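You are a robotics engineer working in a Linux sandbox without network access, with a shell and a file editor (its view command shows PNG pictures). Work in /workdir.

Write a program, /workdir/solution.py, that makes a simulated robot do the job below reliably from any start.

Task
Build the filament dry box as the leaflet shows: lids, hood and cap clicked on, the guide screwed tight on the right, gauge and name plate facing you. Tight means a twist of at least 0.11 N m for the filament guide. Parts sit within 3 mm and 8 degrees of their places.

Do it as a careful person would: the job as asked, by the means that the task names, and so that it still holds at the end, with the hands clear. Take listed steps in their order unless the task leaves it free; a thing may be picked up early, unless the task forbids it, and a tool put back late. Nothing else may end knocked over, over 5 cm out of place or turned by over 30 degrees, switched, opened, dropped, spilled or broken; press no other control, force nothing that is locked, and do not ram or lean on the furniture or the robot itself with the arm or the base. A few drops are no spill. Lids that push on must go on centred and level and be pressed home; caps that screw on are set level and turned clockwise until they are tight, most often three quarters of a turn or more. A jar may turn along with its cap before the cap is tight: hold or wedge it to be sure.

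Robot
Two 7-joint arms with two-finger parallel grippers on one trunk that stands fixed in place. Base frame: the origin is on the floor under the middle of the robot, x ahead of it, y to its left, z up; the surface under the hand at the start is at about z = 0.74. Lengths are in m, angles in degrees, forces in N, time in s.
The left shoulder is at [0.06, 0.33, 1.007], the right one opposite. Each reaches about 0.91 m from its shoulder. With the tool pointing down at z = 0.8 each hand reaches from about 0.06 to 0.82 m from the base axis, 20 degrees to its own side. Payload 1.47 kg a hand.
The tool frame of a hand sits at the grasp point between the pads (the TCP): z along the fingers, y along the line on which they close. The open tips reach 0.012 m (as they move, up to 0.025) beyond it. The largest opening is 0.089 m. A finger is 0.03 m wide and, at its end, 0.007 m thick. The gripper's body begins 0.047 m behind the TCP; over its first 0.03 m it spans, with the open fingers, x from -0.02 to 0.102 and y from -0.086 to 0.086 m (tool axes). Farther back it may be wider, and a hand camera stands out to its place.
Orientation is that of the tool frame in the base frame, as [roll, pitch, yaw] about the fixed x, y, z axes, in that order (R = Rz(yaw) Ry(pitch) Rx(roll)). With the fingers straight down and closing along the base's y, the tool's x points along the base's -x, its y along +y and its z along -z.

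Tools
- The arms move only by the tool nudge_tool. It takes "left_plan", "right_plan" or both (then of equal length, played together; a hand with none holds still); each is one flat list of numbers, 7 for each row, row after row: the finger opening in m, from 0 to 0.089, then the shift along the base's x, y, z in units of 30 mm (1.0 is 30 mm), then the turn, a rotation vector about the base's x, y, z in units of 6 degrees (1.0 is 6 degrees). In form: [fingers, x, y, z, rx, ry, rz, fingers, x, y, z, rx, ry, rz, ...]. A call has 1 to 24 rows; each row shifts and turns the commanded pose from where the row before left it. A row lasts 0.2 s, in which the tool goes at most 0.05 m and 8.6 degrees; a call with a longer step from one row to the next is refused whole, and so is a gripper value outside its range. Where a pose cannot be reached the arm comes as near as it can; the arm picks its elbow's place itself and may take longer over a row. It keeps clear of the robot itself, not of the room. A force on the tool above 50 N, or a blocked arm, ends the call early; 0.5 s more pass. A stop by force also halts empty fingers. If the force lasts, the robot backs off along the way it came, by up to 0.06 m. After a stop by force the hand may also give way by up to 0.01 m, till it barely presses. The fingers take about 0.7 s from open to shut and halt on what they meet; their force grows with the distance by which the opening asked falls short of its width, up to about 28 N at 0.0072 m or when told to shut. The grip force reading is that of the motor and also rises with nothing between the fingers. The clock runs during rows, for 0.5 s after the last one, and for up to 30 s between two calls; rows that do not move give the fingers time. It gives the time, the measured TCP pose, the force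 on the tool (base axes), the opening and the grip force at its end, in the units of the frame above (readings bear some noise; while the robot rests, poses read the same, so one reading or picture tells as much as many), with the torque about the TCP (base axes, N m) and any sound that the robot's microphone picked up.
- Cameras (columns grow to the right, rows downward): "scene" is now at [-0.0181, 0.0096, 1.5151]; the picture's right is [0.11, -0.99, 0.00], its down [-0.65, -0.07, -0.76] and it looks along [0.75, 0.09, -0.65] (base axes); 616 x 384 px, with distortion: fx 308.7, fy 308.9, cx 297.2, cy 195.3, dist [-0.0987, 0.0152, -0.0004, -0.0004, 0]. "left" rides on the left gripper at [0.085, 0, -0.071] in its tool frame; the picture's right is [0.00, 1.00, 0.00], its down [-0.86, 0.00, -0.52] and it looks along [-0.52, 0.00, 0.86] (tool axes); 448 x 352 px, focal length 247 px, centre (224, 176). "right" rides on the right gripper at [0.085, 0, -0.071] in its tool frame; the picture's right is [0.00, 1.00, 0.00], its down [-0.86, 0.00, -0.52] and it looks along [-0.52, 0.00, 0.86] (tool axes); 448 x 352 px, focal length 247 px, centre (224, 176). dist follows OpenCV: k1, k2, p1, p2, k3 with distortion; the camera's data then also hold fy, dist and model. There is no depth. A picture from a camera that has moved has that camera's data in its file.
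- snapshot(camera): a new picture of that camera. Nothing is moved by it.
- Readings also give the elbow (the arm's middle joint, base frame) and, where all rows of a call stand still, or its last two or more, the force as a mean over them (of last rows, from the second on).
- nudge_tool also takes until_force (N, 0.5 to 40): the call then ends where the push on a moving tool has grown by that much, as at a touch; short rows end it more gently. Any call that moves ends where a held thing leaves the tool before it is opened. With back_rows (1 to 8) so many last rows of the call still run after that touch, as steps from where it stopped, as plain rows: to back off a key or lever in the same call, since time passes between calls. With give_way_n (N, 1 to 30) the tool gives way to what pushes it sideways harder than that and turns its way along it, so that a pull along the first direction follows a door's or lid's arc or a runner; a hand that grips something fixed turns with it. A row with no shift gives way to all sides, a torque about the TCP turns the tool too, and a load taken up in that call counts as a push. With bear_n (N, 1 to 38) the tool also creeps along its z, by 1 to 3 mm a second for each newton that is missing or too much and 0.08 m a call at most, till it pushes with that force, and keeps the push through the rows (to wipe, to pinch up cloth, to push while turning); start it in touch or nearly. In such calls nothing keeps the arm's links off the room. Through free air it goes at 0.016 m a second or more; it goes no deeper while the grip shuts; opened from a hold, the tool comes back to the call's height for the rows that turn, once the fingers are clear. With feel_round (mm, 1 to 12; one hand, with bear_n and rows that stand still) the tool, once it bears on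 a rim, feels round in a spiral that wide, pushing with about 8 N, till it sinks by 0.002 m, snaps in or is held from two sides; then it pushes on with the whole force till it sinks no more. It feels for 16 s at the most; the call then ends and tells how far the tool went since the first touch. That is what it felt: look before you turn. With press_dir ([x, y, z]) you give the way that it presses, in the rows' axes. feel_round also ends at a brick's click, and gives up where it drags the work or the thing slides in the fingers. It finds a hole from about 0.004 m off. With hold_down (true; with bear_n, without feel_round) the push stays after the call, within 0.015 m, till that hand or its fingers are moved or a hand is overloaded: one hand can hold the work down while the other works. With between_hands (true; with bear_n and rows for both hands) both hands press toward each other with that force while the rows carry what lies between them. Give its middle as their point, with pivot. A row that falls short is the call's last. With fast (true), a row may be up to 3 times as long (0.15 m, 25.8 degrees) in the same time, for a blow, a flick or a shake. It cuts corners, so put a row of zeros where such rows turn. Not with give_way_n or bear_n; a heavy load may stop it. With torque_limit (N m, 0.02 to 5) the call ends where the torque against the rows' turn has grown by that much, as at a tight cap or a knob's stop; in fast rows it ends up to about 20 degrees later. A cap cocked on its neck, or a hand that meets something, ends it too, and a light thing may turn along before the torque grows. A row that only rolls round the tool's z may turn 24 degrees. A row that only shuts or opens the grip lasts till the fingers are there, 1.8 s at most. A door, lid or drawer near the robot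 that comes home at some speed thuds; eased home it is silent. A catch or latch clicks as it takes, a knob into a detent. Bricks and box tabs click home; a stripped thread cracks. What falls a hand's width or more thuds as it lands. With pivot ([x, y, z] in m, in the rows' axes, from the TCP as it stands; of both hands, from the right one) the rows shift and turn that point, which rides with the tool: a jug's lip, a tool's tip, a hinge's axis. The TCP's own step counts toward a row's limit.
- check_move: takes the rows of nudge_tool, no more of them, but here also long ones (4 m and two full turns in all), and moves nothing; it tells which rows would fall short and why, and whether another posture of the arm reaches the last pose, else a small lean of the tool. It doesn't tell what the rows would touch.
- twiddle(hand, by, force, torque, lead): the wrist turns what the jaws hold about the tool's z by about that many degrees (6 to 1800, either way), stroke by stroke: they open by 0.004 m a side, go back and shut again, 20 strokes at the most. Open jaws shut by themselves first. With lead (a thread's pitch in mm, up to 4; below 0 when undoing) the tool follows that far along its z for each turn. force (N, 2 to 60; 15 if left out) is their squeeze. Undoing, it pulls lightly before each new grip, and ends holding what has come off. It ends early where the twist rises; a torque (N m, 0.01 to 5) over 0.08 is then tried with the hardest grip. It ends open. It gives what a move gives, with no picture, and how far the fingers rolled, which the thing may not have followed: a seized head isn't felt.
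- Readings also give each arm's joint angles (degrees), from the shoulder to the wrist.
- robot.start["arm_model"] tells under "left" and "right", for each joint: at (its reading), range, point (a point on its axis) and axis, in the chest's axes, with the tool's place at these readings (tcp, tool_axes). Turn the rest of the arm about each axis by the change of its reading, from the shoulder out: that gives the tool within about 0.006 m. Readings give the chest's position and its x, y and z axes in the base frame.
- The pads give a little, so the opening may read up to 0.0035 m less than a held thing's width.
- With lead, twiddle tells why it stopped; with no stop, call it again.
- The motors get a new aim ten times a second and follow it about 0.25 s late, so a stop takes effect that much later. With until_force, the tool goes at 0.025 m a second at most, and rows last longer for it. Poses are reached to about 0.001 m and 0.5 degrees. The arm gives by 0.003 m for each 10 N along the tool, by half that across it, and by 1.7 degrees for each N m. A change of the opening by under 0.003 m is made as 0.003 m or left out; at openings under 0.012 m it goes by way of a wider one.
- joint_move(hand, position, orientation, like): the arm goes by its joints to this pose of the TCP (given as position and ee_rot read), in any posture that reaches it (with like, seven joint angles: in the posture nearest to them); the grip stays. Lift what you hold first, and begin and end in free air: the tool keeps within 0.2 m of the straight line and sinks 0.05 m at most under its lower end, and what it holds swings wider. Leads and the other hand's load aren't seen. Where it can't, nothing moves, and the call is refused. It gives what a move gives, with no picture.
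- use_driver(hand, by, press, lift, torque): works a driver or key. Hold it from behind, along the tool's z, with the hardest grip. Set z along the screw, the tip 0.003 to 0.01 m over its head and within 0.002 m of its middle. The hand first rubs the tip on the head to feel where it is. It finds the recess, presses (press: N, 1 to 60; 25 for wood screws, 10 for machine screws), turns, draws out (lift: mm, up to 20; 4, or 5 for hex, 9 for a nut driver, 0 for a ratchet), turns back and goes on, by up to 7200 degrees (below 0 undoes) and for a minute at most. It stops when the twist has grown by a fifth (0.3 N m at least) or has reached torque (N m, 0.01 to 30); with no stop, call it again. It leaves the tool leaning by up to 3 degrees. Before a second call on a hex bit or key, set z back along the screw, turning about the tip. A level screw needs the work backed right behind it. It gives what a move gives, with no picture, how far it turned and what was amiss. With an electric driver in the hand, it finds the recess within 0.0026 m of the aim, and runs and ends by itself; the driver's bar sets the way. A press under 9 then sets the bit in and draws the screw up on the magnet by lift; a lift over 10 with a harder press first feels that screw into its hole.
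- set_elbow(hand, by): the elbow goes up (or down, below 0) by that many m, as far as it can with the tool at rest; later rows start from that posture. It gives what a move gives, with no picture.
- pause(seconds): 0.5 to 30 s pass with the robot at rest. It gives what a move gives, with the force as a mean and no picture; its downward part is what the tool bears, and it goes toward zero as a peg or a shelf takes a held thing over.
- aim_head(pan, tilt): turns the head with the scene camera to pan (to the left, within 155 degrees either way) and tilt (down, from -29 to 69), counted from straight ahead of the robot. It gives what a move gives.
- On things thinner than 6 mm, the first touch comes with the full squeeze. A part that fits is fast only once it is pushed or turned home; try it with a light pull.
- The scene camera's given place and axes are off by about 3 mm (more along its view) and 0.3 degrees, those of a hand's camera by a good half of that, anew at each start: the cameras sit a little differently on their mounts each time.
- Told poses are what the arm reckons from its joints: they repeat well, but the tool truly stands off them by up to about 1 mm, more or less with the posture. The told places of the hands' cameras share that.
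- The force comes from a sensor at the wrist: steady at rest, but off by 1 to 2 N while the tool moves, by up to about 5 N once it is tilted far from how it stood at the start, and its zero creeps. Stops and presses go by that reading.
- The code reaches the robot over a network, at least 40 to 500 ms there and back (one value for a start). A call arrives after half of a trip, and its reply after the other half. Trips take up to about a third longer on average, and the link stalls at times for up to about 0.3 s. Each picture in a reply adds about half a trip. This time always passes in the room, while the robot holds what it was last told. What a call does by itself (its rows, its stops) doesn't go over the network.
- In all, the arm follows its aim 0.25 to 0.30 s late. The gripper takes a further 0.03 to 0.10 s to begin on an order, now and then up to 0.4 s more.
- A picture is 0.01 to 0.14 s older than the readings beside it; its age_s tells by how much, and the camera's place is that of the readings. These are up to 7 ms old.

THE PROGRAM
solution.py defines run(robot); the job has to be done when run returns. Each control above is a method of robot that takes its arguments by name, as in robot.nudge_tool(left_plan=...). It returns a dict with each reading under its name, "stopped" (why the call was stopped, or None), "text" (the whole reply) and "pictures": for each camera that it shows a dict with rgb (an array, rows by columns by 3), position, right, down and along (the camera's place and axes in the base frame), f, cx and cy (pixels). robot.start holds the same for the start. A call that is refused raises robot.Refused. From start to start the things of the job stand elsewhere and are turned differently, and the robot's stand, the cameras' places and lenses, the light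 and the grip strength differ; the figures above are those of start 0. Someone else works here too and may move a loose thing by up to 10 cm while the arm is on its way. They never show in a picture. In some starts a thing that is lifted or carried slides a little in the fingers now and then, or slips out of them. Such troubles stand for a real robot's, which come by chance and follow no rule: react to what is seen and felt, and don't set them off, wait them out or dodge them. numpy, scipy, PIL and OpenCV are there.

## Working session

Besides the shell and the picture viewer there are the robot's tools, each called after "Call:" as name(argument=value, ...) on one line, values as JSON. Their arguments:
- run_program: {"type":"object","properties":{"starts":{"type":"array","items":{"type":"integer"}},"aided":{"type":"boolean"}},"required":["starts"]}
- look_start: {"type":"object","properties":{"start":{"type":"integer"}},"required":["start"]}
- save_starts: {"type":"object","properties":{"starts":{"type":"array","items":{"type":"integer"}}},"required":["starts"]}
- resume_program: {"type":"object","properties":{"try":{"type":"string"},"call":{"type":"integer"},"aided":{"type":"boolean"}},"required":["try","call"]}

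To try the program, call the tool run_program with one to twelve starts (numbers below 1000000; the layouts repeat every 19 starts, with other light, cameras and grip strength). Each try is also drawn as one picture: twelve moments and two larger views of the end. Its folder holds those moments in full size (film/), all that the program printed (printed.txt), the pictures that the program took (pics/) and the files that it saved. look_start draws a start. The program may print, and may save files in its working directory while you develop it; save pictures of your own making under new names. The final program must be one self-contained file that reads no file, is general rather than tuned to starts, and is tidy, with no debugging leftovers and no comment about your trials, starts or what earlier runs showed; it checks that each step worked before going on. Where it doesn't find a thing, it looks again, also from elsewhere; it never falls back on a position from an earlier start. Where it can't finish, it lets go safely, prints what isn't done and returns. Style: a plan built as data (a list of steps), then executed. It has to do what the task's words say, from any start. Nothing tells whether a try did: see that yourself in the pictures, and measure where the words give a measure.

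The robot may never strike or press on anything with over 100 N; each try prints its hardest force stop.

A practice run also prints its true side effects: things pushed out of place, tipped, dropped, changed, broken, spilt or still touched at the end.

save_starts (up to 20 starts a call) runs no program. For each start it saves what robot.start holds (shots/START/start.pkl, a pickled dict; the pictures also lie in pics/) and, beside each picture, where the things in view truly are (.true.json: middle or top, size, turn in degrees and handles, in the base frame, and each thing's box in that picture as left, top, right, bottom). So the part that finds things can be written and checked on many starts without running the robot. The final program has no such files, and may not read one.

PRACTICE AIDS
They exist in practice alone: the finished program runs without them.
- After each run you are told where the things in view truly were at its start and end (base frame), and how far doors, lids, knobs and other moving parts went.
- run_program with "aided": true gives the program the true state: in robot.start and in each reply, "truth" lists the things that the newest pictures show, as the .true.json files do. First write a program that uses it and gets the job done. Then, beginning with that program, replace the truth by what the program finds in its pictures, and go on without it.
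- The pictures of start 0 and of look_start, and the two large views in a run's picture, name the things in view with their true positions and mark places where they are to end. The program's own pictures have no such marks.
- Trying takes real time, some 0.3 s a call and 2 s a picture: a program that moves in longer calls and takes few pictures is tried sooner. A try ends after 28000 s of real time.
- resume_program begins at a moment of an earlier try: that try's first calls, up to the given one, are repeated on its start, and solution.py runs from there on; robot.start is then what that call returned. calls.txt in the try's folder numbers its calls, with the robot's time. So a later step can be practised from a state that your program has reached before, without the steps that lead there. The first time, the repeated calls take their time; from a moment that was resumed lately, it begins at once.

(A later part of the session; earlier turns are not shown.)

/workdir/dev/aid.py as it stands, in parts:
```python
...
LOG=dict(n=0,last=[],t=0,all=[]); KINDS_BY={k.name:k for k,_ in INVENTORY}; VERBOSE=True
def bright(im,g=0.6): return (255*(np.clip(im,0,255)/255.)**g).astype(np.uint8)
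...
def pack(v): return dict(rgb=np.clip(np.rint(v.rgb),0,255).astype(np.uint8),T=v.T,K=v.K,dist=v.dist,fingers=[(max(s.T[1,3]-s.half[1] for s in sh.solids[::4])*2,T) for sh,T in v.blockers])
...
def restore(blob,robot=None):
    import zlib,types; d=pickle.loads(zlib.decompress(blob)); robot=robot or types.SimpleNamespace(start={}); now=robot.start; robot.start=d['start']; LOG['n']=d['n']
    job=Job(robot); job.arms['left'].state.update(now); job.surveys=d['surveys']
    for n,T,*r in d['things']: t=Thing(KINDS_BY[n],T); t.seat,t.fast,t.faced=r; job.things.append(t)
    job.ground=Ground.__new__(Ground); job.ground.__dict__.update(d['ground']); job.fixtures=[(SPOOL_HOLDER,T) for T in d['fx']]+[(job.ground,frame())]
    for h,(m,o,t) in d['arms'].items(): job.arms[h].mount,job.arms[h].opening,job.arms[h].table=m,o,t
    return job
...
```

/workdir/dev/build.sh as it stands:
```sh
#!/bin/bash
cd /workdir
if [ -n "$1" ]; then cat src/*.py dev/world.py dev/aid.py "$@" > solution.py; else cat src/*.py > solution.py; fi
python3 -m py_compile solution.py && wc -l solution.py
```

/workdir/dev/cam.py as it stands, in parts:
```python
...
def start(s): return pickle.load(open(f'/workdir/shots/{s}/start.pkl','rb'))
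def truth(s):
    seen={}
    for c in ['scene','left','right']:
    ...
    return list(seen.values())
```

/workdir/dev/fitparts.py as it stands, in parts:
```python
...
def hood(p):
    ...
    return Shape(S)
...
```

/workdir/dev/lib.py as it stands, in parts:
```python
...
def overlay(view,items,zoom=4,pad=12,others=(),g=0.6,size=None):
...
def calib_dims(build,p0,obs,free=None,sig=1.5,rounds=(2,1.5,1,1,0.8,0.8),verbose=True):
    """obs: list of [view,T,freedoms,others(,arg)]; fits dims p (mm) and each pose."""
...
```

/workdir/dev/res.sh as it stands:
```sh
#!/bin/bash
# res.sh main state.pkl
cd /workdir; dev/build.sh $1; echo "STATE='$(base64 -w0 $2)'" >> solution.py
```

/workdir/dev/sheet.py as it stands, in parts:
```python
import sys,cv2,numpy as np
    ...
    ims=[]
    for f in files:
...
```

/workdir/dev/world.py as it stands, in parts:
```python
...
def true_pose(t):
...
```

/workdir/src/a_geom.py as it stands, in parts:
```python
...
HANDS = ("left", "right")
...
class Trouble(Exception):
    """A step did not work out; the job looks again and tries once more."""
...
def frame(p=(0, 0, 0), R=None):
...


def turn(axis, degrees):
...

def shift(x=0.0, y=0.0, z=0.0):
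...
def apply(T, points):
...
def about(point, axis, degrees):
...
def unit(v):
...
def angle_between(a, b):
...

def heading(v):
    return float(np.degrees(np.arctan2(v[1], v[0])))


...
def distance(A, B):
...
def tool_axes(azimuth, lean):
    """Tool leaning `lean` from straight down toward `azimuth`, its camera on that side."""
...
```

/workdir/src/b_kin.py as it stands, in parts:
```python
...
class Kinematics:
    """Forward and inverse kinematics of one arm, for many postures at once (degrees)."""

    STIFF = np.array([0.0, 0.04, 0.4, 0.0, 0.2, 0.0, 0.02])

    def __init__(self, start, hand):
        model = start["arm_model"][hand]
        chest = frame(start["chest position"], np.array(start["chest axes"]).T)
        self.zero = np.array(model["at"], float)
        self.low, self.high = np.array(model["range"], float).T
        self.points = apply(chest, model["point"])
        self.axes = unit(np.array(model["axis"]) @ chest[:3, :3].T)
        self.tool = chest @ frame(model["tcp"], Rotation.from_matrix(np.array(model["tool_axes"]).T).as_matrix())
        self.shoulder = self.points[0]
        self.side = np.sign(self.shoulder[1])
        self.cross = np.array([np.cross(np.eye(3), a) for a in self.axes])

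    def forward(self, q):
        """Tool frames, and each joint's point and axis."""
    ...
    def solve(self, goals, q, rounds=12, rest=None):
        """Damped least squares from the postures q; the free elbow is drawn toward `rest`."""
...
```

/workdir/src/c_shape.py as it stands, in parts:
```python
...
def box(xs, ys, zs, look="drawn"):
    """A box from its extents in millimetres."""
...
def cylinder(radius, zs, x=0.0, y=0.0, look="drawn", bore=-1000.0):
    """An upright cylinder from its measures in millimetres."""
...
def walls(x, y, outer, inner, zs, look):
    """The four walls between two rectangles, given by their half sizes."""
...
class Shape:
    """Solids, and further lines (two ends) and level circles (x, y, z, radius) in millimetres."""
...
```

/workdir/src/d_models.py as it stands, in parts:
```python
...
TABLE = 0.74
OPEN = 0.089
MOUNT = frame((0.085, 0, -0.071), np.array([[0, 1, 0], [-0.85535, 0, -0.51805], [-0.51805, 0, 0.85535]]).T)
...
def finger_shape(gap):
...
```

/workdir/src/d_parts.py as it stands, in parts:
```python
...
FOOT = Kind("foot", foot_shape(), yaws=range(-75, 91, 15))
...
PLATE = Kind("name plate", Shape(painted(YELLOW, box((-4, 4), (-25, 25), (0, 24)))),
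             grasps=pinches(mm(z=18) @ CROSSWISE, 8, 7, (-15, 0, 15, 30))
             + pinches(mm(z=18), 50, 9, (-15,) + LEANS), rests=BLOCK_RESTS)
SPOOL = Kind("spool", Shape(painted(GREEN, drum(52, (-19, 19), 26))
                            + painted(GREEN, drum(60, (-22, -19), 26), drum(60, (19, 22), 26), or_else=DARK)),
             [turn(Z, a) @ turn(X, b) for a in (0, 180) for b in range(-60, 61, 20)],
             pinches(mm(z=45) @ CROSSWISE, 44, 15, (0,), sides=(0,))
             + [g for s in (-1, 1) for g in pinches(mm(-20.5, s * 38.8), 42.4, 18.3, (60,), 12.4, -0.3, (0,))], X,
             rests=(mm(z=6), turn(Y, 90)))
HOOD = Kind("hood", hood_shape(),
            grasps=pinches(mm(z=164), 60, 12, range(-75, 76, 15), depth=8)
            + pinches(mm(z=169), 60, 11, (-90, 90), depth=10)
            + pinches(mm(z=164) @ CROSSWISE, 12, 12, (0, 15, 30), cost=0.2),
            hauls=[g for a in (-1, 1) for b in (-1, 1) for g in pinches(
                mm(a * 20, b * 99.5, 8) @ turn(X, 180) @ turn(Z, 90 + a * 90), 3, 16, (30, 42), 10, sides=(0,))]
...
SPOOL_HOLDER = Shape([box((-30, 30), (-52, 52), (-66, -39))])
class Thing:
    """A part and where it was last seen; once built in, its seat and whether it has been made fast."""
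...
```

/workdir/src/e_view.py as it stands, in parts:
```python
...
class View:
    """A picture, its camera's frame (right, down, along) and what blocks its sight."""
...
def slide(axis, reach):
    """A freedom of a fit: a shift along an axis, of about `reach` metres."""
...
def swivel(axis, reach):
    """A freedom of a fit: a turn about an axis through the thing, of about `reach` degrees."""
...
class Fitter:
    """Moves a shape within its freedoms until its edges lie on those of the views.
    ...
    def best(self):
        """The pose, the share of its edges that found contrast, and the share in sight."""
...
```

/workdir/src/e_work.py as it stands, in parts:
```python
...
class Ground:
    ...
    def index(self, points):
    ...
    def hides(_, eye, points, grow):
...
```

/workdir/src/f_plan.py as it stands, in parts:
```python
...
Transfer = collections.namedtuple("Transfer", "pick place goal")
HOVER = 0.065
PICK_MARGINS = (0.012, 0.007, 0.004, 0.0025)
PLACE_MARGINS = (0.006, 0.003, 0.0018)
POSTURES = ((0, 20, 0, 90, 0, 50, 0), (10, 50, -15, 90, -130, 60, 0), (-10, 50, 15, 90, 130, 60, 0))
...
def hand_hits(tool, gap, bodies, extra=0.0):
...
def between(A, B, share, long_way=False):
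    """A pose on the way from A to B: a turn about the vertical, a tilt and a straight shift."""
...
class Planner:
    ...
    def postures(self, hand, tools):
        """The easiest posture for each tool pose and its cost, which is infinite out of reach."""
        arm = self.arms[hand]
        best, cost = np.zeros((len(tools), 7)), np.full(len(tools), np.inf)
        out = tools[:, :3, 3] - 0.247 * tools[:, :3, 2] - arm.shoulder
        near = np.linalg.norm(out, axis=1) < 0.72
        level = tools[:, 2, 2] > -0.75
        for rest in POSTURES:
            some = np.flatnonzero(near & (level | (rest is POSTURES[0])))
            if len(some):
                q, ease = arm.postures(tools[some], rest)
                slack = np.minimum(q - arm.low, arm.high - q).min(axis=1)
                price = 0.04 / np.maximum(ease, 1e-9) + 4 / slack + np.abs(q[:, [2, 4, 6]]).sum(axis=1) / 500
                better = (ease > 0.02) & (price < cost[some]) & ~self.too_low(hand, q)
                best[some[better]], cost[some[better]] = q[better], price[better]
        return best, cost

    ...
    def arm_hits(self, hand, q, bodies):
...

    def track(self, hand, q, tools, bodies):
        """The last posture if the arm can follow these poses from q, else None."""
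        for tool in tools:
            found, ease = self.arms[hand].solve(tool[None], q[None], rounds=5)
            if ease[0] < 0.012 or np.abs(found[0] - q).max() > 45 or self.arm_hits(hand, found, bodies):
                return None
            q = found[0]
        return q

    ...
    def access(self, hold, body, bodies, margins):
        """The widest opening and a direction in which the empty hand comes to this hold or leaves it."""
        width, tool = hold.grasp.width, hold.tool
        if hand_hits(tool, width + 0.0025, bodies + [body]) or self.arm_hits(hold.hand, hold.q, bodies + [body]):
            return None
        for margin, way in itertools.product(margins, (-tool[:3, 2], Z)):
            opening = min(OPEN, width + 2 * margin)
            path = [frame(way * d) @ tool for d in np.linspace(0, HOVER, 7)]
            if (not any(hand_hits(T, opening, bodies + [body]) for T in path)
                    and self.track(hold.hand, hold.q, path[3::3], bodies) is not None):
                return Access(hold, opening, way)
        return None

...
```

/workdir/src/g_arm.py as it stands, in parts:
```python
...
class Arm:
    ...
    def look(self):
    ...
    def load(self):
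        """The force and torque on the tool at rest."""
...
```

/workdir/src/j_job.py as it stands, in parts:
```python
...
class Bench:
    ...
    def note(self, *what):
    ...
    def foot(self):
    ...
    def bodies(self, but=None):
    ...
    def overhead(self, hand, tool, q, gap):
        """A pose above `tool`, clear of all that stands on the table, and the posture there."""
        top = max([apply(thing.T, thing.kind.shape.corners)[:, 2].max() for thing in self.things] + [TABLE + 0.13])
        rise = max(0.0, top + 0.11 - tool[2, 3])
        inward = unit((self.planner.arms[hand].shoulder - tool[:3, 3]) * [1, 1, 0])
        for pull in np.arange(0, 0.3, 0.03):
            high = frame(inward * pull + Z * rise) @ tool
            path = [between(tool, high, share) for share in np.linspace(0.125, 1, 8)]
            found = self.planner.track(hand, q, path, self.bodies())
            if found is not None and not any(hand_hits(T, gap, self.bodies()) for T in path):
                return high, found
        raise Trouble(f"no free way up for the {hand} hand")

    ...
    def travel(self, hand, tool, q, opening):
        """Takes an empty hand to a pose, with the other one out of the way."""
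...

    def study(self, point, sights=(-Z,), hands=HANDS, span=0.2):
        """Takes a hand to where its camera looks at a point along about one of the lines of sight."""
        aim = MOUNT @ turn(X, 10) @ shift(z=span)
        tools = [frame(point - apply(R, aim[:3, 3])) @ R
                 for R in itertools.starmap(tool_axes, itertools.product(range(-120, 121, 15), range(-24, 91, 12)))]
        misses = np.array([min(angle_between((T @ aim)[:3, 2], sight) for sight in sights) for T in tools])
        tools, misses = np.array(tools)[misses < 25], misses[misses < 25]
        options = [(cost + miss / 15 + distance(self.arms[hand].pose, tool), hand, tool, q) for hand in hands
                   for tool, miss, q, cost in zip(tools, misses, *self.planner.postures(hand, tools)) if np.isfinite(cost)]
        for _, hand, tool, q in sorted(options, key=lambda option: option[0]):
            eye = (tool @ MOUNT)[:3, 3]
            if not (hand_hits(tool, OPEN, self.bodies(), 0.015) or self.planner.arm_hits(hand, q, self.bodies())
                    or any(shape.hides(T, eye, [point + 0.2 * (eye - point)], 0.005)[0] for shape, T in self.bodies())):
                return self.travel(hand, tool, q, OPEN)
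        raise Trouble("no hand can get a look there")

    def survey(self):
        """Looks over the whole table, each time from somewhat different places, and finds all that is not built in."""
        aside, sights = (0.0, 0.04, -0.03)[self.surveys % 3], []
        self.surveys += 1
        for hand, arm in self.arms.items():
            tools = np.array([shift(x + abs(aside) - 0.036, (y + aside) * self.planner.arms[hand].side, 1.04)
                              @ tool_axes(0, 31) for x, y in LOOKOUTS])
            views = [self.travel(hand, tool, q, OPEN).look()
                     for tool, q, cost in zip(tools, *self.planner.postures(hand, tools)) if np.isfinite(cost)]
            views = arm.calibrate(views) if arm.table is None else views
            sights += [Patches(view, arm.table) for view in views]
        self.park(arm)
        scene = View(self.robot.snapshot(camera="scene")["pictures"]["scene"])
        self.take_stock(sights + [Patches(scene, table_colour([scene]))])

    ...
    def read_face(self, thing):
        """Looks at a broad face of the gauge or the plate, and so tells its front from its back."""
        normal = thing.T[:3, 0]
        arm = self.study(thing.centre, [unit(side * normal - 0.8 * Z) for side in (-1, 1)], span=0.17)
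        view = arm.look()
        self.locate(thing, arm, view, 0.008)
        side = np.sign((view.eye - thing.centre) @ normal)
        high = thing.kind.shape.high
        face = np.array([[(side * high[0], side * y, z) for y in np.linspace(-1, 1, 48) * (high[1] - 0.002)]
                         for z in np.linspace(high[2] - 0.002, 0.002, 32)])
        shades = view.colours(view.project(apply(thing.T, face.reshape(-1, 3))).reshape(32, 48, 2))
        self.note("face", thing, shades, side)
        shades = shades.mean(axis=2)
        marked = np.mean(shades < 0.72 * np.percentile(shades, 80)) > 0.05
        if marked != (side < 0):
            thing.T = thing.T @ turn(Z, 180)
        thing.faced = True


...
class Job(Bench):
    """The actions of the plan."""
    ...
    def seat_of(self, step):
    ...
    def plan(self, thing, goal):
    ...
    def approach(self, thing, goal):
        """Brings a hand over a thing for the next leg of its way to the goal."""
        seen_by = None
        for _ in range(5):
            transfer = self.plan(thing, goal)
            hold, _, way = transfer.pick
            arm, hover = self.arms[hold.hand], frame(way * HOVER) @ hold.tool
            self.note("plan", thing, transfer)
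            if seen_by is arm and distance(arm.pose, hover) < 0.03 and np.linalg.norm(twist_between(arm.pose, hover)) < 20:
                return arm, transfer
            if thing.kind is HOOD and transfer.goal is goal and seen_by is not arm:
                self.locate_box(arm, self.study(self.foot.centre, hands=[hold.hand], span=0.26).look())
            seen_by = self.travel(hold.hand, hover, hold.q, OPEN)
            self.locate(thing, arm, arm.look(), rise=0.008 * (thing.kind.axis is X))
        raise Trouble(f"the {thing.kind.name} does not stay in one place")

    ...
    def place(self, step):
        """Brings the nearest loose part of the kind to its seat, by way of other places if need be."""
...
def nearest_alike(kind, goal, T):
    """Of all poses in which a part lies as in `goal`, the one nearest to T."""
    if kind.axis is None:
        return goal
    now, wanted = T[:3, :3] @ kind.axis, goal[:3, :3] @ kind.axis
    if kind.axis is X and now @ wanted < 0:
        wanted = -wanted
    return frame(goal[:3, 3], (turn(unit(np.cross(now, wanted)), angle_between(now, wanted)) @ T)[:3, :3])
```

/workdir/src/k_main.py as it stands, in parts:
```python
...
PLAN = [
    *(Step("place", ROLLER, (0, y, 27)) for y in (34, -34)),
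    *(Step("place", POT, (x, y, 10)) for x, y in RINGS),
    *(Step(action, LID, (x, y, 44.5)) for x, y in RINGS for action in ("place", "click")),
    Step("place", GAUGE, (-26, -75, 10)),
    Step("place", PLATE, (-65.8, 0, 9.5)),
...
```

View /tmp/s.png

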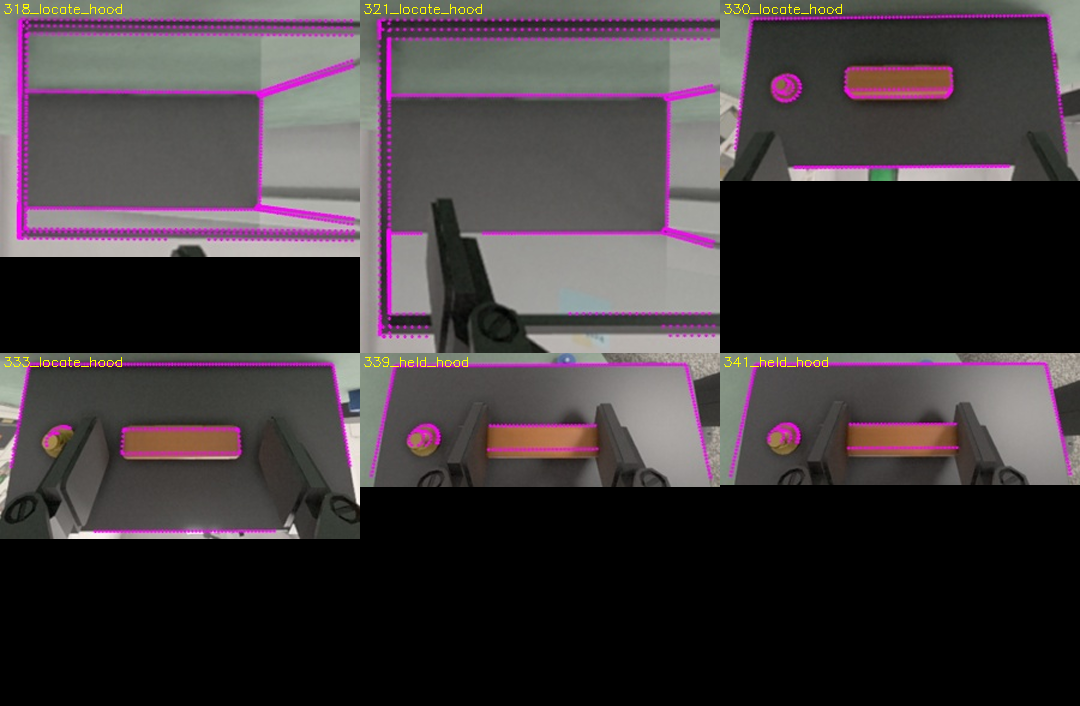

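```bash
cd /workdir; python3 - <<'E'
import re
p='src/j_job.py'; s=open(p).read()
old=s[s.index("        inward = unit((self.planner.arms[hand].shoulder - tool[:3, 3]) * [1, 1, 0])"):s.index("            path = [between(tool, high, share)")]
new='''        inward = unit((self.planner.arms[hand].shoulder - tool[:3, 3]) * [1, 1, 0])
        ways = itertools.product(np.arange(0, 0.3, 0.03), (0, 0.5, 1))
        for pull, righting in sorted(ways, key=lambda way: way[0] + 0.1 * way[1]):
            high = frame(inward * pull + Z * rise) @ about(tool[:3, 3], swing(tool[:3, 2], -Z), righting) @ tool
'''
s=s.replace(old,new)
s=s.replace("""    return frame(goal[:3, 3], (turn(unit(np.cross(now, wanted)), angle_between(now, wanted)) @ T)[:3, :3])""",
"""    return frame(goal[:3, 3], (turn(swing(now, wanted), 1) @ T)[:3, :3])""")
old=s[s.index("    def study(self"):s.index("    def survey(self")]
new='''    def study(self, point, sights=(-Z,), hands=HANDS, spans=(0.2, 0.25)):
        """Takes a hand to where its camera looks at a point along about one of the lines of sight."""
        turns = [tool_axes(*angles) for angles in itertools.product(range(-150, 151, 15), range(-24, 91, 12))]
        tools, misses = [], []
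        for R, span, pitch in itertools.product(turns, spans, (10, 0, 22)):
            aim = R @ MOUNT @ turn(X, pitch) @ shift(z=span)
            miss = min(angle_between(aim[:3, 2], sight) for sight in sights)
            if miss < 25:
                tools.append(frame(point - aim[:3, 3]) @ R)
                misses.append(miss / 15 + 5 * span + abs(pitch - 10) / 40)
        options = [(cost + miss + distance(self.arms[hand].pose, tool), hand, tool, q) for hand in hands
                   for tool, miss, q, cost in zip(tools, misses, *self.planner.postures(hand, np.array(tools)))]
        for cost, hand, tool, q in sorted(options, key=lambda option: option[0]):
            eye = (tool @ MOUNT)[:3, 3]
            near = [point + 0.03 * unit(eye - point)]
            if np.isfinite(cost) and not (
                    hand_hits(tool, OPEN, self.bodies(), 0.015) or self.planner.arm_hits(hand, q, self.bodies())
                    or any(shape.hides(T, eye, near, 0.005)[0] for shape, T in self.bodies())):
                return self.travel(hand, tool, q, OPEN)
        raise Trouble("no hand can get a look there")

'''
s=s.replace(old,new)
s=s.replace("for side in (-1, 1)], span=0.17)","for side in (-1, 1)], spans=(0.17, 0.22))")
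s=s.replace("self.study(self.foot.centre, hands=[hold.hand], span=0.26)","self.study(self.foot.centre + 0.12 * Z, hands=[hold.hand], spans=(0.17, 0.2))")
old=s[s.index("        shades = shades.mean(axis=2)"):s.index("        if marked != (side < 0)")]
new='''        shades = shades.mean(axis=2)
        marked = np.mean(shades < 0.8 * ndimage.grey_closing(shades, (1, 11))) > 0.025
'''
s=s.replace(old,new)
s=s.replace('self.note("face", thing, shades, side)','self.note("face", thing, shades, side, np.mean(shades.mean(axis=2) < 0.8 * ndimage.grey_closing(shades.mean(axis=2), (1, 11))))')
open(p,'w').write(s)
p='src/a_geom.py'; s=open(p).read()
s=s.replace('''def heading(v):''','''def swing(a, b):
    """Rotation vector, in degrees, of the least turn that brings the direction a to b."""
    return unit(np.cross(a, b)) * angle_between(a, b)


def heading(v):''')
open(p,'w').write(s)
E
cat > /tmp/t.py <<'E'
exec(open('/workdir/dev/lib.py').read()); exec(open('/workdir/dev/aid.py').read())
job=restore(open('runs/015_start1/state_351.pkl','rb').read())
job.travel=lambda hand,tool,q,o:(print(hand,tool[:3,3],angle_between(tool[:3,2],-Z),q.round()),tool)[1]
th=[t for t in job.things if t.kind is PLATE][0]; print(th.T); n=th.T[:3,0]
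t=time.time(); job.study(th.centre,[unit(s*n-0.8*Z) for s in (-1,1)],spans=(0.17,0.22)); print(time.time()-t)
job=restore(open('runs/015_start0/state_313.pkl','rb').read())
job.travel=lambda hand,tool,q,o:(print(hand,tool[:3,3],angle_between(tool[:3,2],-Z),q.round()),tool)[1]
h=[t for t in job.things if t.kind is HOOD][0]; h.T=shift(.548,-.204,.74)@turn(Z,59)
job.study(job.foot.centre+.12*Z,hands=['right'],spans=(.17,.2))
q=np.array([32,68,-9,21,-23,132,137.]); T=job.planner.arms['right'].forward(q)[0][0]; print(T)
print(job.overhead('right',T,q,.0716))
E
python3 /tmp/t.py
```

```text
[[ 0.3 -0.9  0.   0.7]
 [ 0.9  0.3  0.  -0.3]
 [ 0.   0.   1.   0.7]
 [ 0.   0.   0.   1. ]]
right [ 0.7 -0.3  0.9] 24.000000000257398 [ -9.  35.   7.  88.  24.  49. 102.]
0.1189582347869873
right [ 0.6 -0.   0.9] 24.000000000257398 [ 29.  15.   0. 111.   1.  31.  -1.]
[[-0.3 -0.9 -0.4  0.6]
 [-0.6  0.5 -0.7 -0.2]
 [ 0.8 -0.  -0.6  1. ]
 [ 0.   0.   0.   1. ]]
(array([[-0.3, -0.9, -0.4,  0.5],
       [-0.6,  0.5, -0.7, -0.2],
       [ 0.8, -0. , -0.6,  1. ],
       [ 0. ,  0. ,  0. ,  1. ]]), array([ 32.1,  70.9, -10.9,   3.9, -27.8, 145. , 128. ]))
```

```bash
cd /workdir; cat >> /tmp/t.py <<'E'
np.set_printoptions(precision=4)
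A=job.planner.arms['right']; print(A.low,A.high)
for q in ([32,68,-9,21,-23,132,137.],[ 32.1,70.9,-10.9,3.9,-27.8,145.,128.],[30,47,-4,62,-23,112,146],[53,65,1,56,2,37,-8],[10,4,1,125,17,43,-60],[-7,14,0,138,0,28,-7],[21,57,3,74,3,20,-11]):
    q=np.array([q],float); print(q,A.solve(A.forward(q)[0],q,1)[1])
E
python3 /tmp/t.py | tail -8
```

```text
[-175. -116. -175.   -3. -175.  -95. -175.] [175. 118. 175. 181. 175. 178. 175.]
[[ 32.  68.  -9.  21. -23. 132. 137.]] [0.0028]
[[ 32.1  70.9 -10.9   3.9 -27.8 145.  128. ]] [0.0353]
[[ 30.  47.  -4.  62. -23. 112. 146.]] [0.0689]
[[53. 65.  1. 56.  2. 37. -8.]] [0.0599]
[[ 10.   4.   1. 125.  17.  43. -60.]] [0.1203]
[[ -7.  14.   0. 138.   0.  28.  -7.]] [0.0998]
[[ 21.  57.   3.  74.   3.  20. -11.]] [0.091]
```

```bash
cd /workdir; python3 - <<'E'
p='src/b_kin.py'; s=open(p).read()
s=s.replace('''        self.low, self.high = np.array(model["range"], float).T
''','''        self.low, self.high = np.array(model["range"], float).T
        self.low[3] = self.STRAIGHT_ELBOW
''').replace('''    STIFF = np.array([0.0, 0.04, 0.4, 0.0, 0.2, 0.0, 0.02])
''','''    STIFF = np.array([0.0, 0.04, 0.4, 0.0, 0.2, 0.0, 0.02])
    STRAIGHT_ELBOW = 22.0
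''')
open(p,'w').write(s)
p='src/f_plan.py'; s=open(p).read()
s=s.replace('''    def track(self, hand, q, tools, bodies):
        """The last posture if the arm can follow these poses from q, else None."""''','''    def track(self, hand, q, tools, bodies, least=0.01):
        """The last posture if the arm can follow these poses from q with the `least` ease, else None."""''')
s=s.replace("if ease[0] < 0.012 or","if ease[0] < least or")
s=s.replace("self.track(hold.hand, hold.q, path[3::3], bodies) is not None","self.track(hold.hand, hold.q, path[3::3], bodies, AT_EASE) is not None")
s=s.replace("better = (ease > 0.02)","better = (ease > AT_EASE)")
s=s.replace("HOVER = 0.065\n","HOVER = 0.065\nAT_EASE = 0.03\n")
open(p,'w').write(s)
E
cat dev/cam.py | head -30; sed -n 1,40p dev/testplan.py | cut -c1-220; python3 - <<'E'
import json
for t in json.load(open('/workdir/shots/3/pics/000_scene.true.json' if __import__('os').path.exists('/workdir/shots/3/pics/000_scene.true.json') else __import__('glob').glob('/workdir/shots/3/**/*scene*.true.json',recursive=True)[0]))[:3]: print(t)
E
```

```text
import numpy as np,cv2,pickle,json
def rays(p,uv):
    uv=np.atleast_2d(np.array(uv,float))
    if 'dist' in p and p['dist'] is not None:
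        K=np.array([[p['f'],0,p['cx']],[0,p.get('fy',p['f']),p['cy']],[0,0,1]])
        n=cv2.undistortPoints(uv[:,None],K,np.array(p['dist'],float))[:,0]
    else: n=(uv-[p['cx'],p['cy']])/p['f']
    return n[:,:1]*np.array(p['right'])+n[:,1:]*np.array(p['down'])+np.array(p['along'])
def onz(p,uv,z):
    r=rays(p,uv); o=np.array(p['position']); return o+r*((z-o[2])/r[:,2:])
def proj(p,X):
    d=np.atleast_2d(X)-np.array(p['position']); c=d@np.array([p['right'],p['down'],p['along']]).T
    n=c[:,:2]/c[:,2:]
    if 'dist' in p:
        k1,k2,p1,p2,k3=p['dist']; r2=(n**2).sum(1); x,y=n.T; g=1+k1*r2+k2*r2**2+k3*r2**3
        n=np.c_[x*g+2*p1*x*y+p2*(r2+2*x*x),y*g+p1*(r2+2*y*y)+2*p2*x*y]
    return n*[p['f'],p.get('fy',p['f'])]+[p['cx'],p['cy']]
def ortho(p,x0,x1,y0,y1,z,res):
    xs=np.arange(x1,x0,-res); ys=np.arange(y1,y0,-res)
    X,Y=np.meshgrid(xs,ys,indexing='ij')
    uv=proj(p,np.c_[X.ravel(),Y.ravel(),np.full(X.size,z)]).reshape(*X.shape,2).astype(np.float32)
    return cv2.remap(p['rgb'],uv[...,0],uv[...,1],cv2.INTER_LINEAR)
def start(s): return pickle.load(open(f'/workdir/shots/{s}/start.pkl','rb'))
def truth(s):
    seen={}
    for c in ['scene','left','right']:
        for t in json.load(open(f'/workdir/shots/{s}/pics/000_{c}.true.json'))['things']: seen[(t['name'],tuple(t['centre']))]=t
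    return list(seen.values())
exec(open('/workdir/dev/lib.py').read())
FOOTS=[(.65,0),(.80,-.10),(.70,.05),(.75,.05),(.75,.05),(.65,.1),(.65,-.05),(.65,.1),(.65,.1),(.65,.05),(.70,0),(.70,0),(.70,-.05),(.70,.05),(.70,.05),(.70,-.10),(.75,.05),(.70,.05),(.75,.05)]
SEQ=[(ROLLER,mm(0,34,26.5)),(ROLLER,mm(0,-34,26.5))]+[(POT,mm(x,y,10)) for x,y in RINGS]+[(LID,mm(x,y,43.5)) for x,y in RINGS]+[(GAUGE,mm(-26,-75,10)),(PLATE,mm(-65.8,0,9)),(SPOOL,mm(0,0,88)),(HOOD,mm(0,0,10)),(GUIDE,mm(
def layout(s):
    F=shift(FOOTS[s][0]+.0098,FOOTS[s][1],TABLE)
    things=[Thing(*true_pose(t)) for t in truth(s) if true_pose(t)[0] not in (None,FOOT)]
    fixed=[(FOOT.shape,F),(Shape([box((260,400),(-200,300),(0,280))]),F)]+[(ROLLER_HOLDER if t.kind is ROLLER else SPOOL_HOLDER,t.T) for t in things if t.kind in (ROLLER,SPOOL)]
    return F,things,fixed
if __name__=='__main__':
  for s in map(int,sys.argv[1:]):
    P=Planner(start(s)); F,things,fixed=layout(s); out=[]; t0=time.time()
    for kind,seat in SEQ:
        c=[t for t in things if t.kind is kind and t.seat is None]
        if not c: continue
        t=c[0]; bodies=fixed+[o.body for o in things if o is not t]
        r=P.direct(kind,t.T,F@seat,bodies)
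        if r: out.append(f"{kind.name[:2]}:{r.pick.hold.hand[0]}{[g is r.pick.hold.grasp for g in kind.grasps].index(True)}/{angle_between(r.place.hold.tool[:3,2],-Z):.0f}/{r.pick.hold.cost+r.place.hold.cost:.1f}")
        else: out.append(kind.name.upper()+'!')
        t.T=F@seat; t.seat=seat
    print(s,' '.join(out),f'{time.time()-t0:.0f}s',flush=True)Traceback (most recent call last):
  File "<stdin>", line 2, in <module>
KeyError: slice(None, 3, None)
```

```bash
cd /workdir; cat > dev/testplan.py <<'E'
exec(open('/workdir/dev/lib.py').read())
import types
FOOTS=[(.65,0),(.80,-.10),(.70,.05),(.75,.05),(.75,.05),(.65,.1),(.65,-.05),(.65,.1),(.65,.1),(.65,.05),(.70,0),(.70,0),(.70,-.05),(.70,.05),(.70,.05),(.70,-.10),(.75,.05),(.70,.05),(.75,.05)]
class Flat:
    def __init__(s,F): s.F=F
    def is_open(s,p): return (p[...,0]>0.42)&(p[...,0]<s.F[0,3]+0.24)&(np.abs(p[...,1]-s.F[1,3])<0.55)
def layout(s):
    job=Job(types.SimpleNamespace(start=start(s)))
    F=shift(FOOTS[s][0]+.0098,FOOTS[s][1],TABLE); job.things=[Thing(FOOT,F)]; job.foot.seat=(0,0,0)
    job.things+=[Thing(*true_pose(t)) for t in truth(s) if true_pose(t)[0] not in (None,FOOT)]
    job.fixtures=[(Shape([box((260,400),(-200,300),(0,280))]),F)]+[(SPOOL_HOLDER,t.T) for t in job.things if t.kind is SPOOL]
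    job.ground=Flat(F); return job
def sim(job,step):
    c=[t for t in job.things if t.kind is step.kind and t.seat is None]
    if not c: return step.kind.name[:2]+'?'
    t=min(c,key=lambda t:distance(t.T,job.seat_of(step))); goal=job.seat_of(step); o=step.kind.name[:2]
    try:
        for _ in range(4):
            r=job.plan(t,goal); h=r.pick.hold
            o+=f":{h.hand[0]}{[g is h.grasp for g in list(t.kind.grasps)+list(t.kind.hauls)].index(True)}/{h.cost+r.place.hold.cost:.1f}"; t.T=r.goal
            if r.goal is goal: break
    except Trouble: o+='!!FAIL'
    t.T=goal; t.seat=step.seat; return o
if __name__=='__main__':
  for s in map(int,sys.argv[1:]):
    job=layout(s); t0=time.time()
    print(s,' '.join(sim(job,st) for st in PLAN if st.action=='place'),f'{time.time()-t0:.0f}s',flush=True)
E
(python3 dev/testplan.py 0 1 2 3 4 5 6 7 8 9 > /tmp/a.txt 2>&1 & python3 dev/testplan.py 10 11 12 13 14 15 16 17 18 > /tmp/b.txt 2>&1; wait); cat /tmp/a.txt /tmp/b.txt
```

```text
0 ro:r2/1.2 ro:r2/1.1 po:r4/1.3 po:l2/1.2 po:l2/1.0 li:r3/1.2 li:r3/1.4 li:l0/1.3 ga:l11/1.3 na:l6/1.2 sp:l0/1.6 ho:r38/1.5:r19/2.2:r6/1.3 gu:l3/1.1 8s
1 ro:r4/1.6 ro:r4/1.4 po:r5/1.7 po:l4/1.3:r4/1.4 po:r5/1.4 li:r5/1.6 li:r4/1.4 li:r4/1.3 ga:r11/1.6 na:r3/1.9 sp:l1/1.8 ho:r7/1.7 gu:r3/1.4 6s
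2 ro:l2/1.1 ro:l2/1.2 po:l2/0.9 po:l3/1.2 po:l2/0.9 li:l2/0.9 li:l2/1.4 li:l1/1.2 ga:r2/1.7 na:l11/1.2 sp:l0/1.9 ho:r2/2.5:l6/1.2 gu:l4/1.2 5s
3 ro:l2/1.2 ro:l3/1.4 po:l5/2.0 po:r4/1.3 po:l2/0.9 li:l2/1.2 li:l5/1.6 li:l2/1.1 ga:r11/1.6 na:l6/1.2 sp:l1/1.6 ho:r4/2.0:l7/1.6 gu:l4/1.3 5s
4 ro:l2/1.3 ro:l3/1.5 po:l2/1.2 po:l5/1.6 po:l2/1.3 li:l3/1.1 li:l4/1.5 li:l2/1.0 ga:r11/1.6 na:r11/1.4 sp:l1/1.8 ho:r3/2.1:l7/1.5 gu:r4/1.6 5s
5 ro:l1/1.1 ro:l1/1.2 po:l1/1.1 po:l2/1.1 po:r4/1.2 li:l1/1.1 li:r4/1.2 li:l0/1.1 ga:l11/1.1 na:l5/1.4 sp:l2/1.7 ho:r25/2.8:l6/1.2 gu:l2/1.0 5s
6 ro:r2/1.2 ro:r1/1.2 po:r3/1.0 po:l5/1.5 po:l1/1.2 li:r2/1.0 li:r3/1.2 li:r3/1.1 ga:r11/1.2 na:l11/1.2 sp:l0/1.6 ho:r25/3.4:r6/1.2 gu:l3/1.2 5s
7 ro:l1/1.3 ro:l1/1.3 po:l2/1.1 po:r2/1.2 po:r3/1.2 li:l3/1.5 li:l2/1.2 li:l1/0.9 ga:l10/1.1 na:l2/1.3 sp:l0/1.6 ho:r3/2.0:l6/1.2 gu:l2/0.9 6s
8 ro:l1/1.3 ro:l1/1.2 po:l3/1.5 po:l1/1.3 po? li:l1/1.3 li:l2/1.2 li:l1/0.9 ga:l11/1.2 na:l10/1.2 sp:l1/1.5 ho:r25/3.1:l6/1.2 gu:l2/0.9 5s
9 ro:l1/1.2 ro:l2/1.2 po:l1/1.1 po:l3/1.0 po? li:r3/1.3 li:l2/1.4 li:l1/1.0 ga:r11/1.2 na:r10/1.3 sp:l0/1.6 ho:r39/3.0:r4/2.0:r6/1.3 gu:l4/1.3 7s
10 ro:l2/1.2 ro:r2/1.2 po:l4/1.3 po:r3/1.0 po:l2/1.0 li:l2/1.0 li:r2/1.0 li:l1/1.2 ga:r11/1.1 na:r10/1.4 sp:l1/1.7 ho:r37/1.9:r19/2.5:r6/1.4 gu:r2/1.2 7s
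11 ro:l2/1.2 ro:r2/1.3 po:l2/1.1 po:r3/1.0 po:l2/1.1 li:l2/1.0 li:r2/0.9 li:l1/1.2 ga:r11/1.2 na:r11/1.3 sp:l1/1.6 ho:r36/1.6:r25/2.8:r6/1.5 gu:l4/1.3 7s
12 ro:r2/1.3 ro:r2/1.3 po:l4/1.5 po:l4/1.5 po:l1/1.1 li:r3/1.2 li:r2/1.2 li:r4/1.2 ga:r1/1.6 na:r11/1.3 sp:l1/1.7 ho:r19/2.3:r6/1.3 gu:r2/1.2 5s
13 ro:l2/1.1 ro:l2/1.2 po:l2/1.0 po:l3/1.3 po:l1/1.3 li:l2/1.1 li:r3/1.1 li:l2/1.1 ga:r11/1.1 na:l11/1.1 sp:l1/1.5 ho:r21/3.2:r7/1.6 gu:l3/1.1 5s
14 ro:l2/1.2 ro:l2/1.3 po:l2/1.2 po:l6/2.6 po:l1/1.1 li:l2/1.1 li:r3/1.1 li:l1/1.3 ga:l11/1.3 na:l11/1.3 sp:l1/1.6 ho:r4/1.9:l7/1.5 gu:l4/1.2 6s
15 ro:r2/1.4 ro:r1/1.3 po:r3/1.1 po:l5/1.7 po:l2/1.0 li:r3/1.2 li:r2/0.9 li:r2/1.0 ga:r10/1.1 na:r10/1.2 sp:r1/1.7 ho:r3/2.1:r6/1.1 gu:r1/1.2 5s
16 ro:l2/1.2 ro:l3/1.5 po:l3/1.1 po:l6/1.7 po? li:l2/1.2 li:r4/1.3 li:l2/1.1 ga:r11/1.2 na:r11/1.4 sp:l1/1.7 ho:r43/2.7:r4/2.1:l7/1.5 gu:l5/1.4 7s
17 ro:l2/1.2 ro:l2/1.2 po:l4/1.5 po:r4/1.3 po:l1/1.2 li:l2/1.1 li:r3/1.1 li:l2/0.9 ga:r10/1.3 na:r11/1.5 sp:l1/1.6 ho:r7/1.7 gu:l4/1.3 3s
18 ro:l2/1.3 ro:l3/1.5 po:l4/1.3 po:l5/1.6 po:l2/0.9 li:l2/1.2 li:r4/1.3 li:l2/1.1 ga:r11/1.4 na:l6/1.4 sp:l1/1.6 ho:r38/1.8:r21/2.8:l7/1.4 gu:l5/1.4 8s
```

```bash
cd /workdir; cat > dev/m_hood.py <<'E'
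def main(job):
    h=[t for t in job.things if t.kind is HOOD][0]; h.T=shift(.548,-.204,.74)@turn(Z,59); job.arms['right'].opening=.0716
    out=[]
    nip=apply(h.T,(0,-.072,.155)); han=apply(h.T,(0,0,.16))
    for point,sight,sp in ((han,-Z,.2),(nip,-Z,.13),(nip,unit(X-.6*Z),.15),(nip,unit(-X-.8*Z),.15),(nip,unit(Y-.7*Z),.15),(han,unit(-Y-.7*Z),.15),(h.centre,unit(X-.4*Z),.28),(h.centre,unit(-Y-.5*Z),.28),(h.centre,unit(Y+X-.7*Z),.28)):
        try: arm=job.study(point,[sight],spans=(sp,sp+.04))
        except Trouble as t: print(t); continue
        v=arm.look(); out.append(dict(view=pack(v),truth=LOG['last'],hand=arm.hand)); cv2.imwrite(f'h{len(out)}.jpg',bright(v.rgb[...,::-1]))
        pickle.dump(out,open('hood.pkl','wb'))
E
dev/res.sh dev/m_hood.py runs/015_start0/state_313.pkl
```

```text
1715 solution.py
```

Call:
resume_program(try="015_start0", call=353, aided=true)

```text
start 0: the program ran to its end; ended at 659 s after 27 calls; force stops 0; side effects: none; picture: runs/016_start0/film.png
truly, at the start (base frame, m): spool roller middle [0.478, 0.131, 0.763], turned -95.0 degrees; spool roller middle [0.473, 0.061, 0.763], turned -95.0 degrees; silica gel pot middle [0.621, 0.263, 0.76], turned 141.0 degrees; silica gel pot middle [0.621, 0.355, 0.76], turned 167.0 degrees; silica gel pot middle [0.776, -0.012, 0.76], turned 50.0 degrees; humidity gauge middle [0.479, -0.017, 0.756], turned 158.0 degrees; name plate middle [0.471, -0.158, 0.752], turned 4.0 degrees; sample spool middle [0.73, 0.197, 0.806], turned -74.0 degrees; gel pot lid middle [0.514, 0.253, 0.745], turned -49.0 degrees; gel pot lid middle [0.514, 0.312, 0.745], turned -88.0 degrees; gel pot lid middle [0.484, 0.386, 0.745], turned -168.0 degrees; clear hood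 middle [0.72, -0.271, 0.789], turned 43.0 degrees; filament guide middle [0.47, -0.269, 0.755], turned -162.0 degrees; dust cap middle [0.521, -0.264, 0.748], turned -90.0 degrees; roller holder middle [0.476, 0.097, 0.751], turned -95.0 degrees; dry box foot middle [0.65, 0.0, 0.756], turned -90.0 degrees
truly, at the end (base frame, m): spool roller middle [0.66, -0.034, 0.767], turned -90.0 degrees; spool roller middle [0.66, 0.034, 0.767], turned -90.0 degrees; silica gel pot middle [0.682, -0.077, 0.77], turned 112.0 degrees; silica gel pot middle [0.638, 0.077, 0.77], turned 138.0 degrees; humidity gauge middle [0.633, -0.076, 0.766], turned 90.0 degrees; name plate middle [0.594, 0.0, 0.762], turned -91.0 degrees; sample spool middle [0.66, 0.0, 0.827], turned -90.0 degrees; gel pot lid middle [0.682, 0.077, 0.79], turned -81.0 degrees; gel pot lid middle [0.682, -0.077, 0.79], turned -132.0 degrees; gel pot lid middle [0.638, 0.077, 0.79], turned 162.0 degrees; clear hood middle [0.548, -0.204, 0.826], turned -31.0 degrees; filament guide middle [0.47, -0.269, 0.755], turned -162.0 degrees; dust cap middle [0.521, -0.264, 0.748], turned -90.0 degrees; dry box foot middle [0.65, 0.0, 0.756], turned -90.0 degrees; roller holder middle [0.476, 0.096, 0.751], turned -95.0 degrees
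```

```bash
cd /workdir; grep -v '^   #' runs/016_start0/log.txt; python3 dev/sheet.py runs/016_start0/h?.jpg -o /tmp/s.png -c 3 -s 1.0
```

```text
the left arm refused a move: it found no way there; nothing moved
```

View /tmp/s.png

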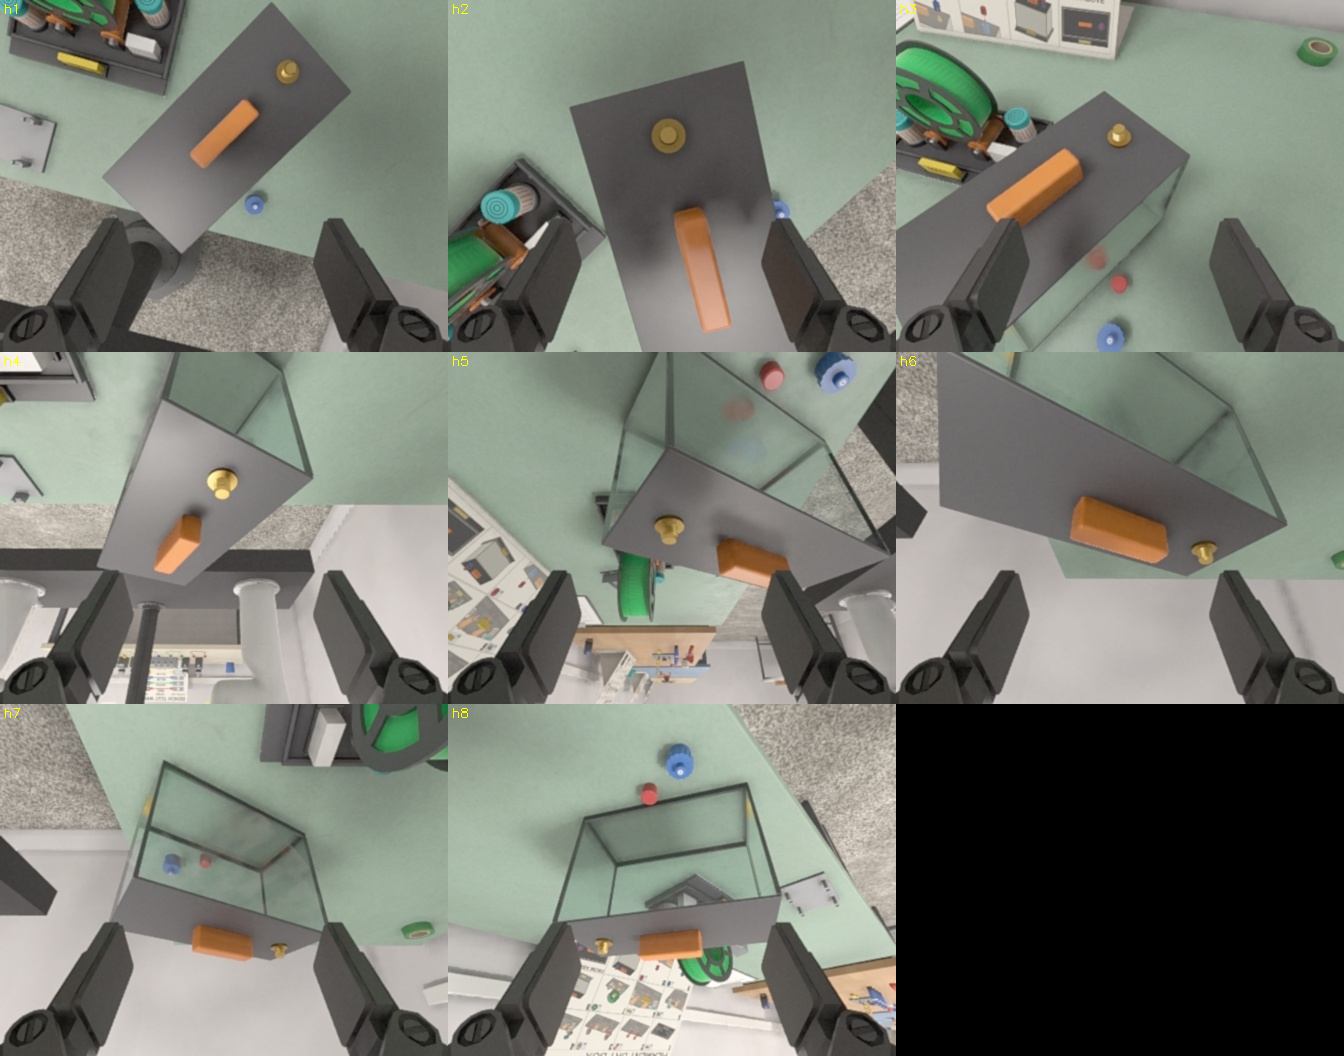

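```bash
cd /workdir; cat >> dev/lib.py <<'E'
def unpack(d):
    v=View.__new__(View); v.rgb=d['rgb'].astype(np.float32); v.T,v.K,v.dist=d['T'],d['K'],d['dist']; v.blockers=[(finger_shape(g),T) for g,T in d['fingers']]; return v
E
cat > dev/fithood.py <<'E'
exec(open('/workdir/dev/lib.py').read())
D=pickle.load(open('runs/016_start0/hood.pkl','rb'))
def build(p):
    a,b,t=p['a'],p['b'],p['t']; w=p['w']; u=t-p['th']
    solids=[box((-p['hx'],p['hx']),(-p['hy'],p['hy']),(t,p['ht'])),box((-a,a),(-b,b),(u,t)),cylinder(p['fr'],(t,p['ft']),0,p['ny']),cylinder(p['sr'],(p['ft'],p['st']),0,p['ny'])]
    solids+=[box((i*(a-w),i*a),(j*(b-w),j*b),(p['rim'],u)) for i in (-1,1) for j in (-1,1)]
    solids+=walls(0,0,(a,b),(a-p['rw'],b-p['rw']),(0,p['rim']),'drawn')+walls(0,0,(a,b),(a-2,b-2),(9,u),'glass')
    return Shape(solids)
p0=dict(a=49,b=101,t=149.5,th=3,w=3,hx=6,hy=30,ht=172,fr=8.3,ft=151.5,sr=4.3,st=160,ny=-72,rim=9,rw=3)
obs=[]
for d in D:
    v=unpack(d['view']); T=shift(.548,-.204,.74)@turn(Z,59)
    f=Fitter([v],HOOD.shape,T,[slide(X,.005),slide(Y,.005),swivel(Z,3)]).best()
    obs.append([v,f.T,[slide(X,.002),slide(Y,.002),swivel(Z,1),slide(Z,.0005)],()])
p=p0
for i in range(3): p,tot=calib_dims(build,p,obs,sig=2,rounds=(3,2,1.5,1,1,.8))
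for o,d in zip(obs,D): print(d['hand'],o[1][:3,3]*1000,heading(o[1][:3,0]))
cv2.imwrite('/tmp/s.png',np.vstack([np.hstack([cv2.resize(overlay(o[0],[(build(p),o[1])],size=450),(450,380)) for o in obs[k:k+3]]) for k in (1,4)]))
E
python3 dev/fithood.py
```

```text
{'a': 48.69, 'b': 100.94, 't': 148.8, 'th': 1.91, 'w': 3.07, 'hx': 7.12, 'hy': 29.65, 'ht': 171.4, 'fr': 8.9, 'ft': 152.33, 'sr': 4.68, 'st': 161.1, 'ny': -72.18, 'rim': 8.31, 'rw': 1.81} rms 0.27
{'a': 48.33, 'b': 100.27, 't': 149.38, 'th': 2.01, 'w': 3.02, 'hx': 7.75, 'hy': 29.16, 'ht': 171.78, 'fr': 9.0, 'ft': 152.85, 'sr': 3.98, 'st': 162.65, 'ny': -71.78, 'rim': 9.16, 'rw': 0.14} rms 0.26
{'a': 48.3, 'b': 100.16, 't': 149.52, 'th': 2.01, 'w': 3.04, 'hx': 7.78, 'hy': 29.05, 'ht': 171.91, 'fr': 9.0, 'ft': 152.97, 'sr': 3.94, 'st': 162.92, 'ny': -71.67, 'rim': 9.51, 'rw': 0.1} rms 0.25
right [ 547.57 -204.42  739.73] 59.29427910111906
right [ 547.71 -203.06  739.11] 59.233931079078644
right [ 547.26 -203.95  739.66] 59.236323072641405
right [ 547.54 -204.04  740.28] 59.56608019969206
right [ 547.47 -203.42  740.26] 59.56415883513567
right [ 548.22 -203.71  740.51] 59.36924463536467
right [ 548.3  -203.59  740.92] 59.42017980458787
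right [ 547.57 -202.52  739.44] 59.38351827429461
```

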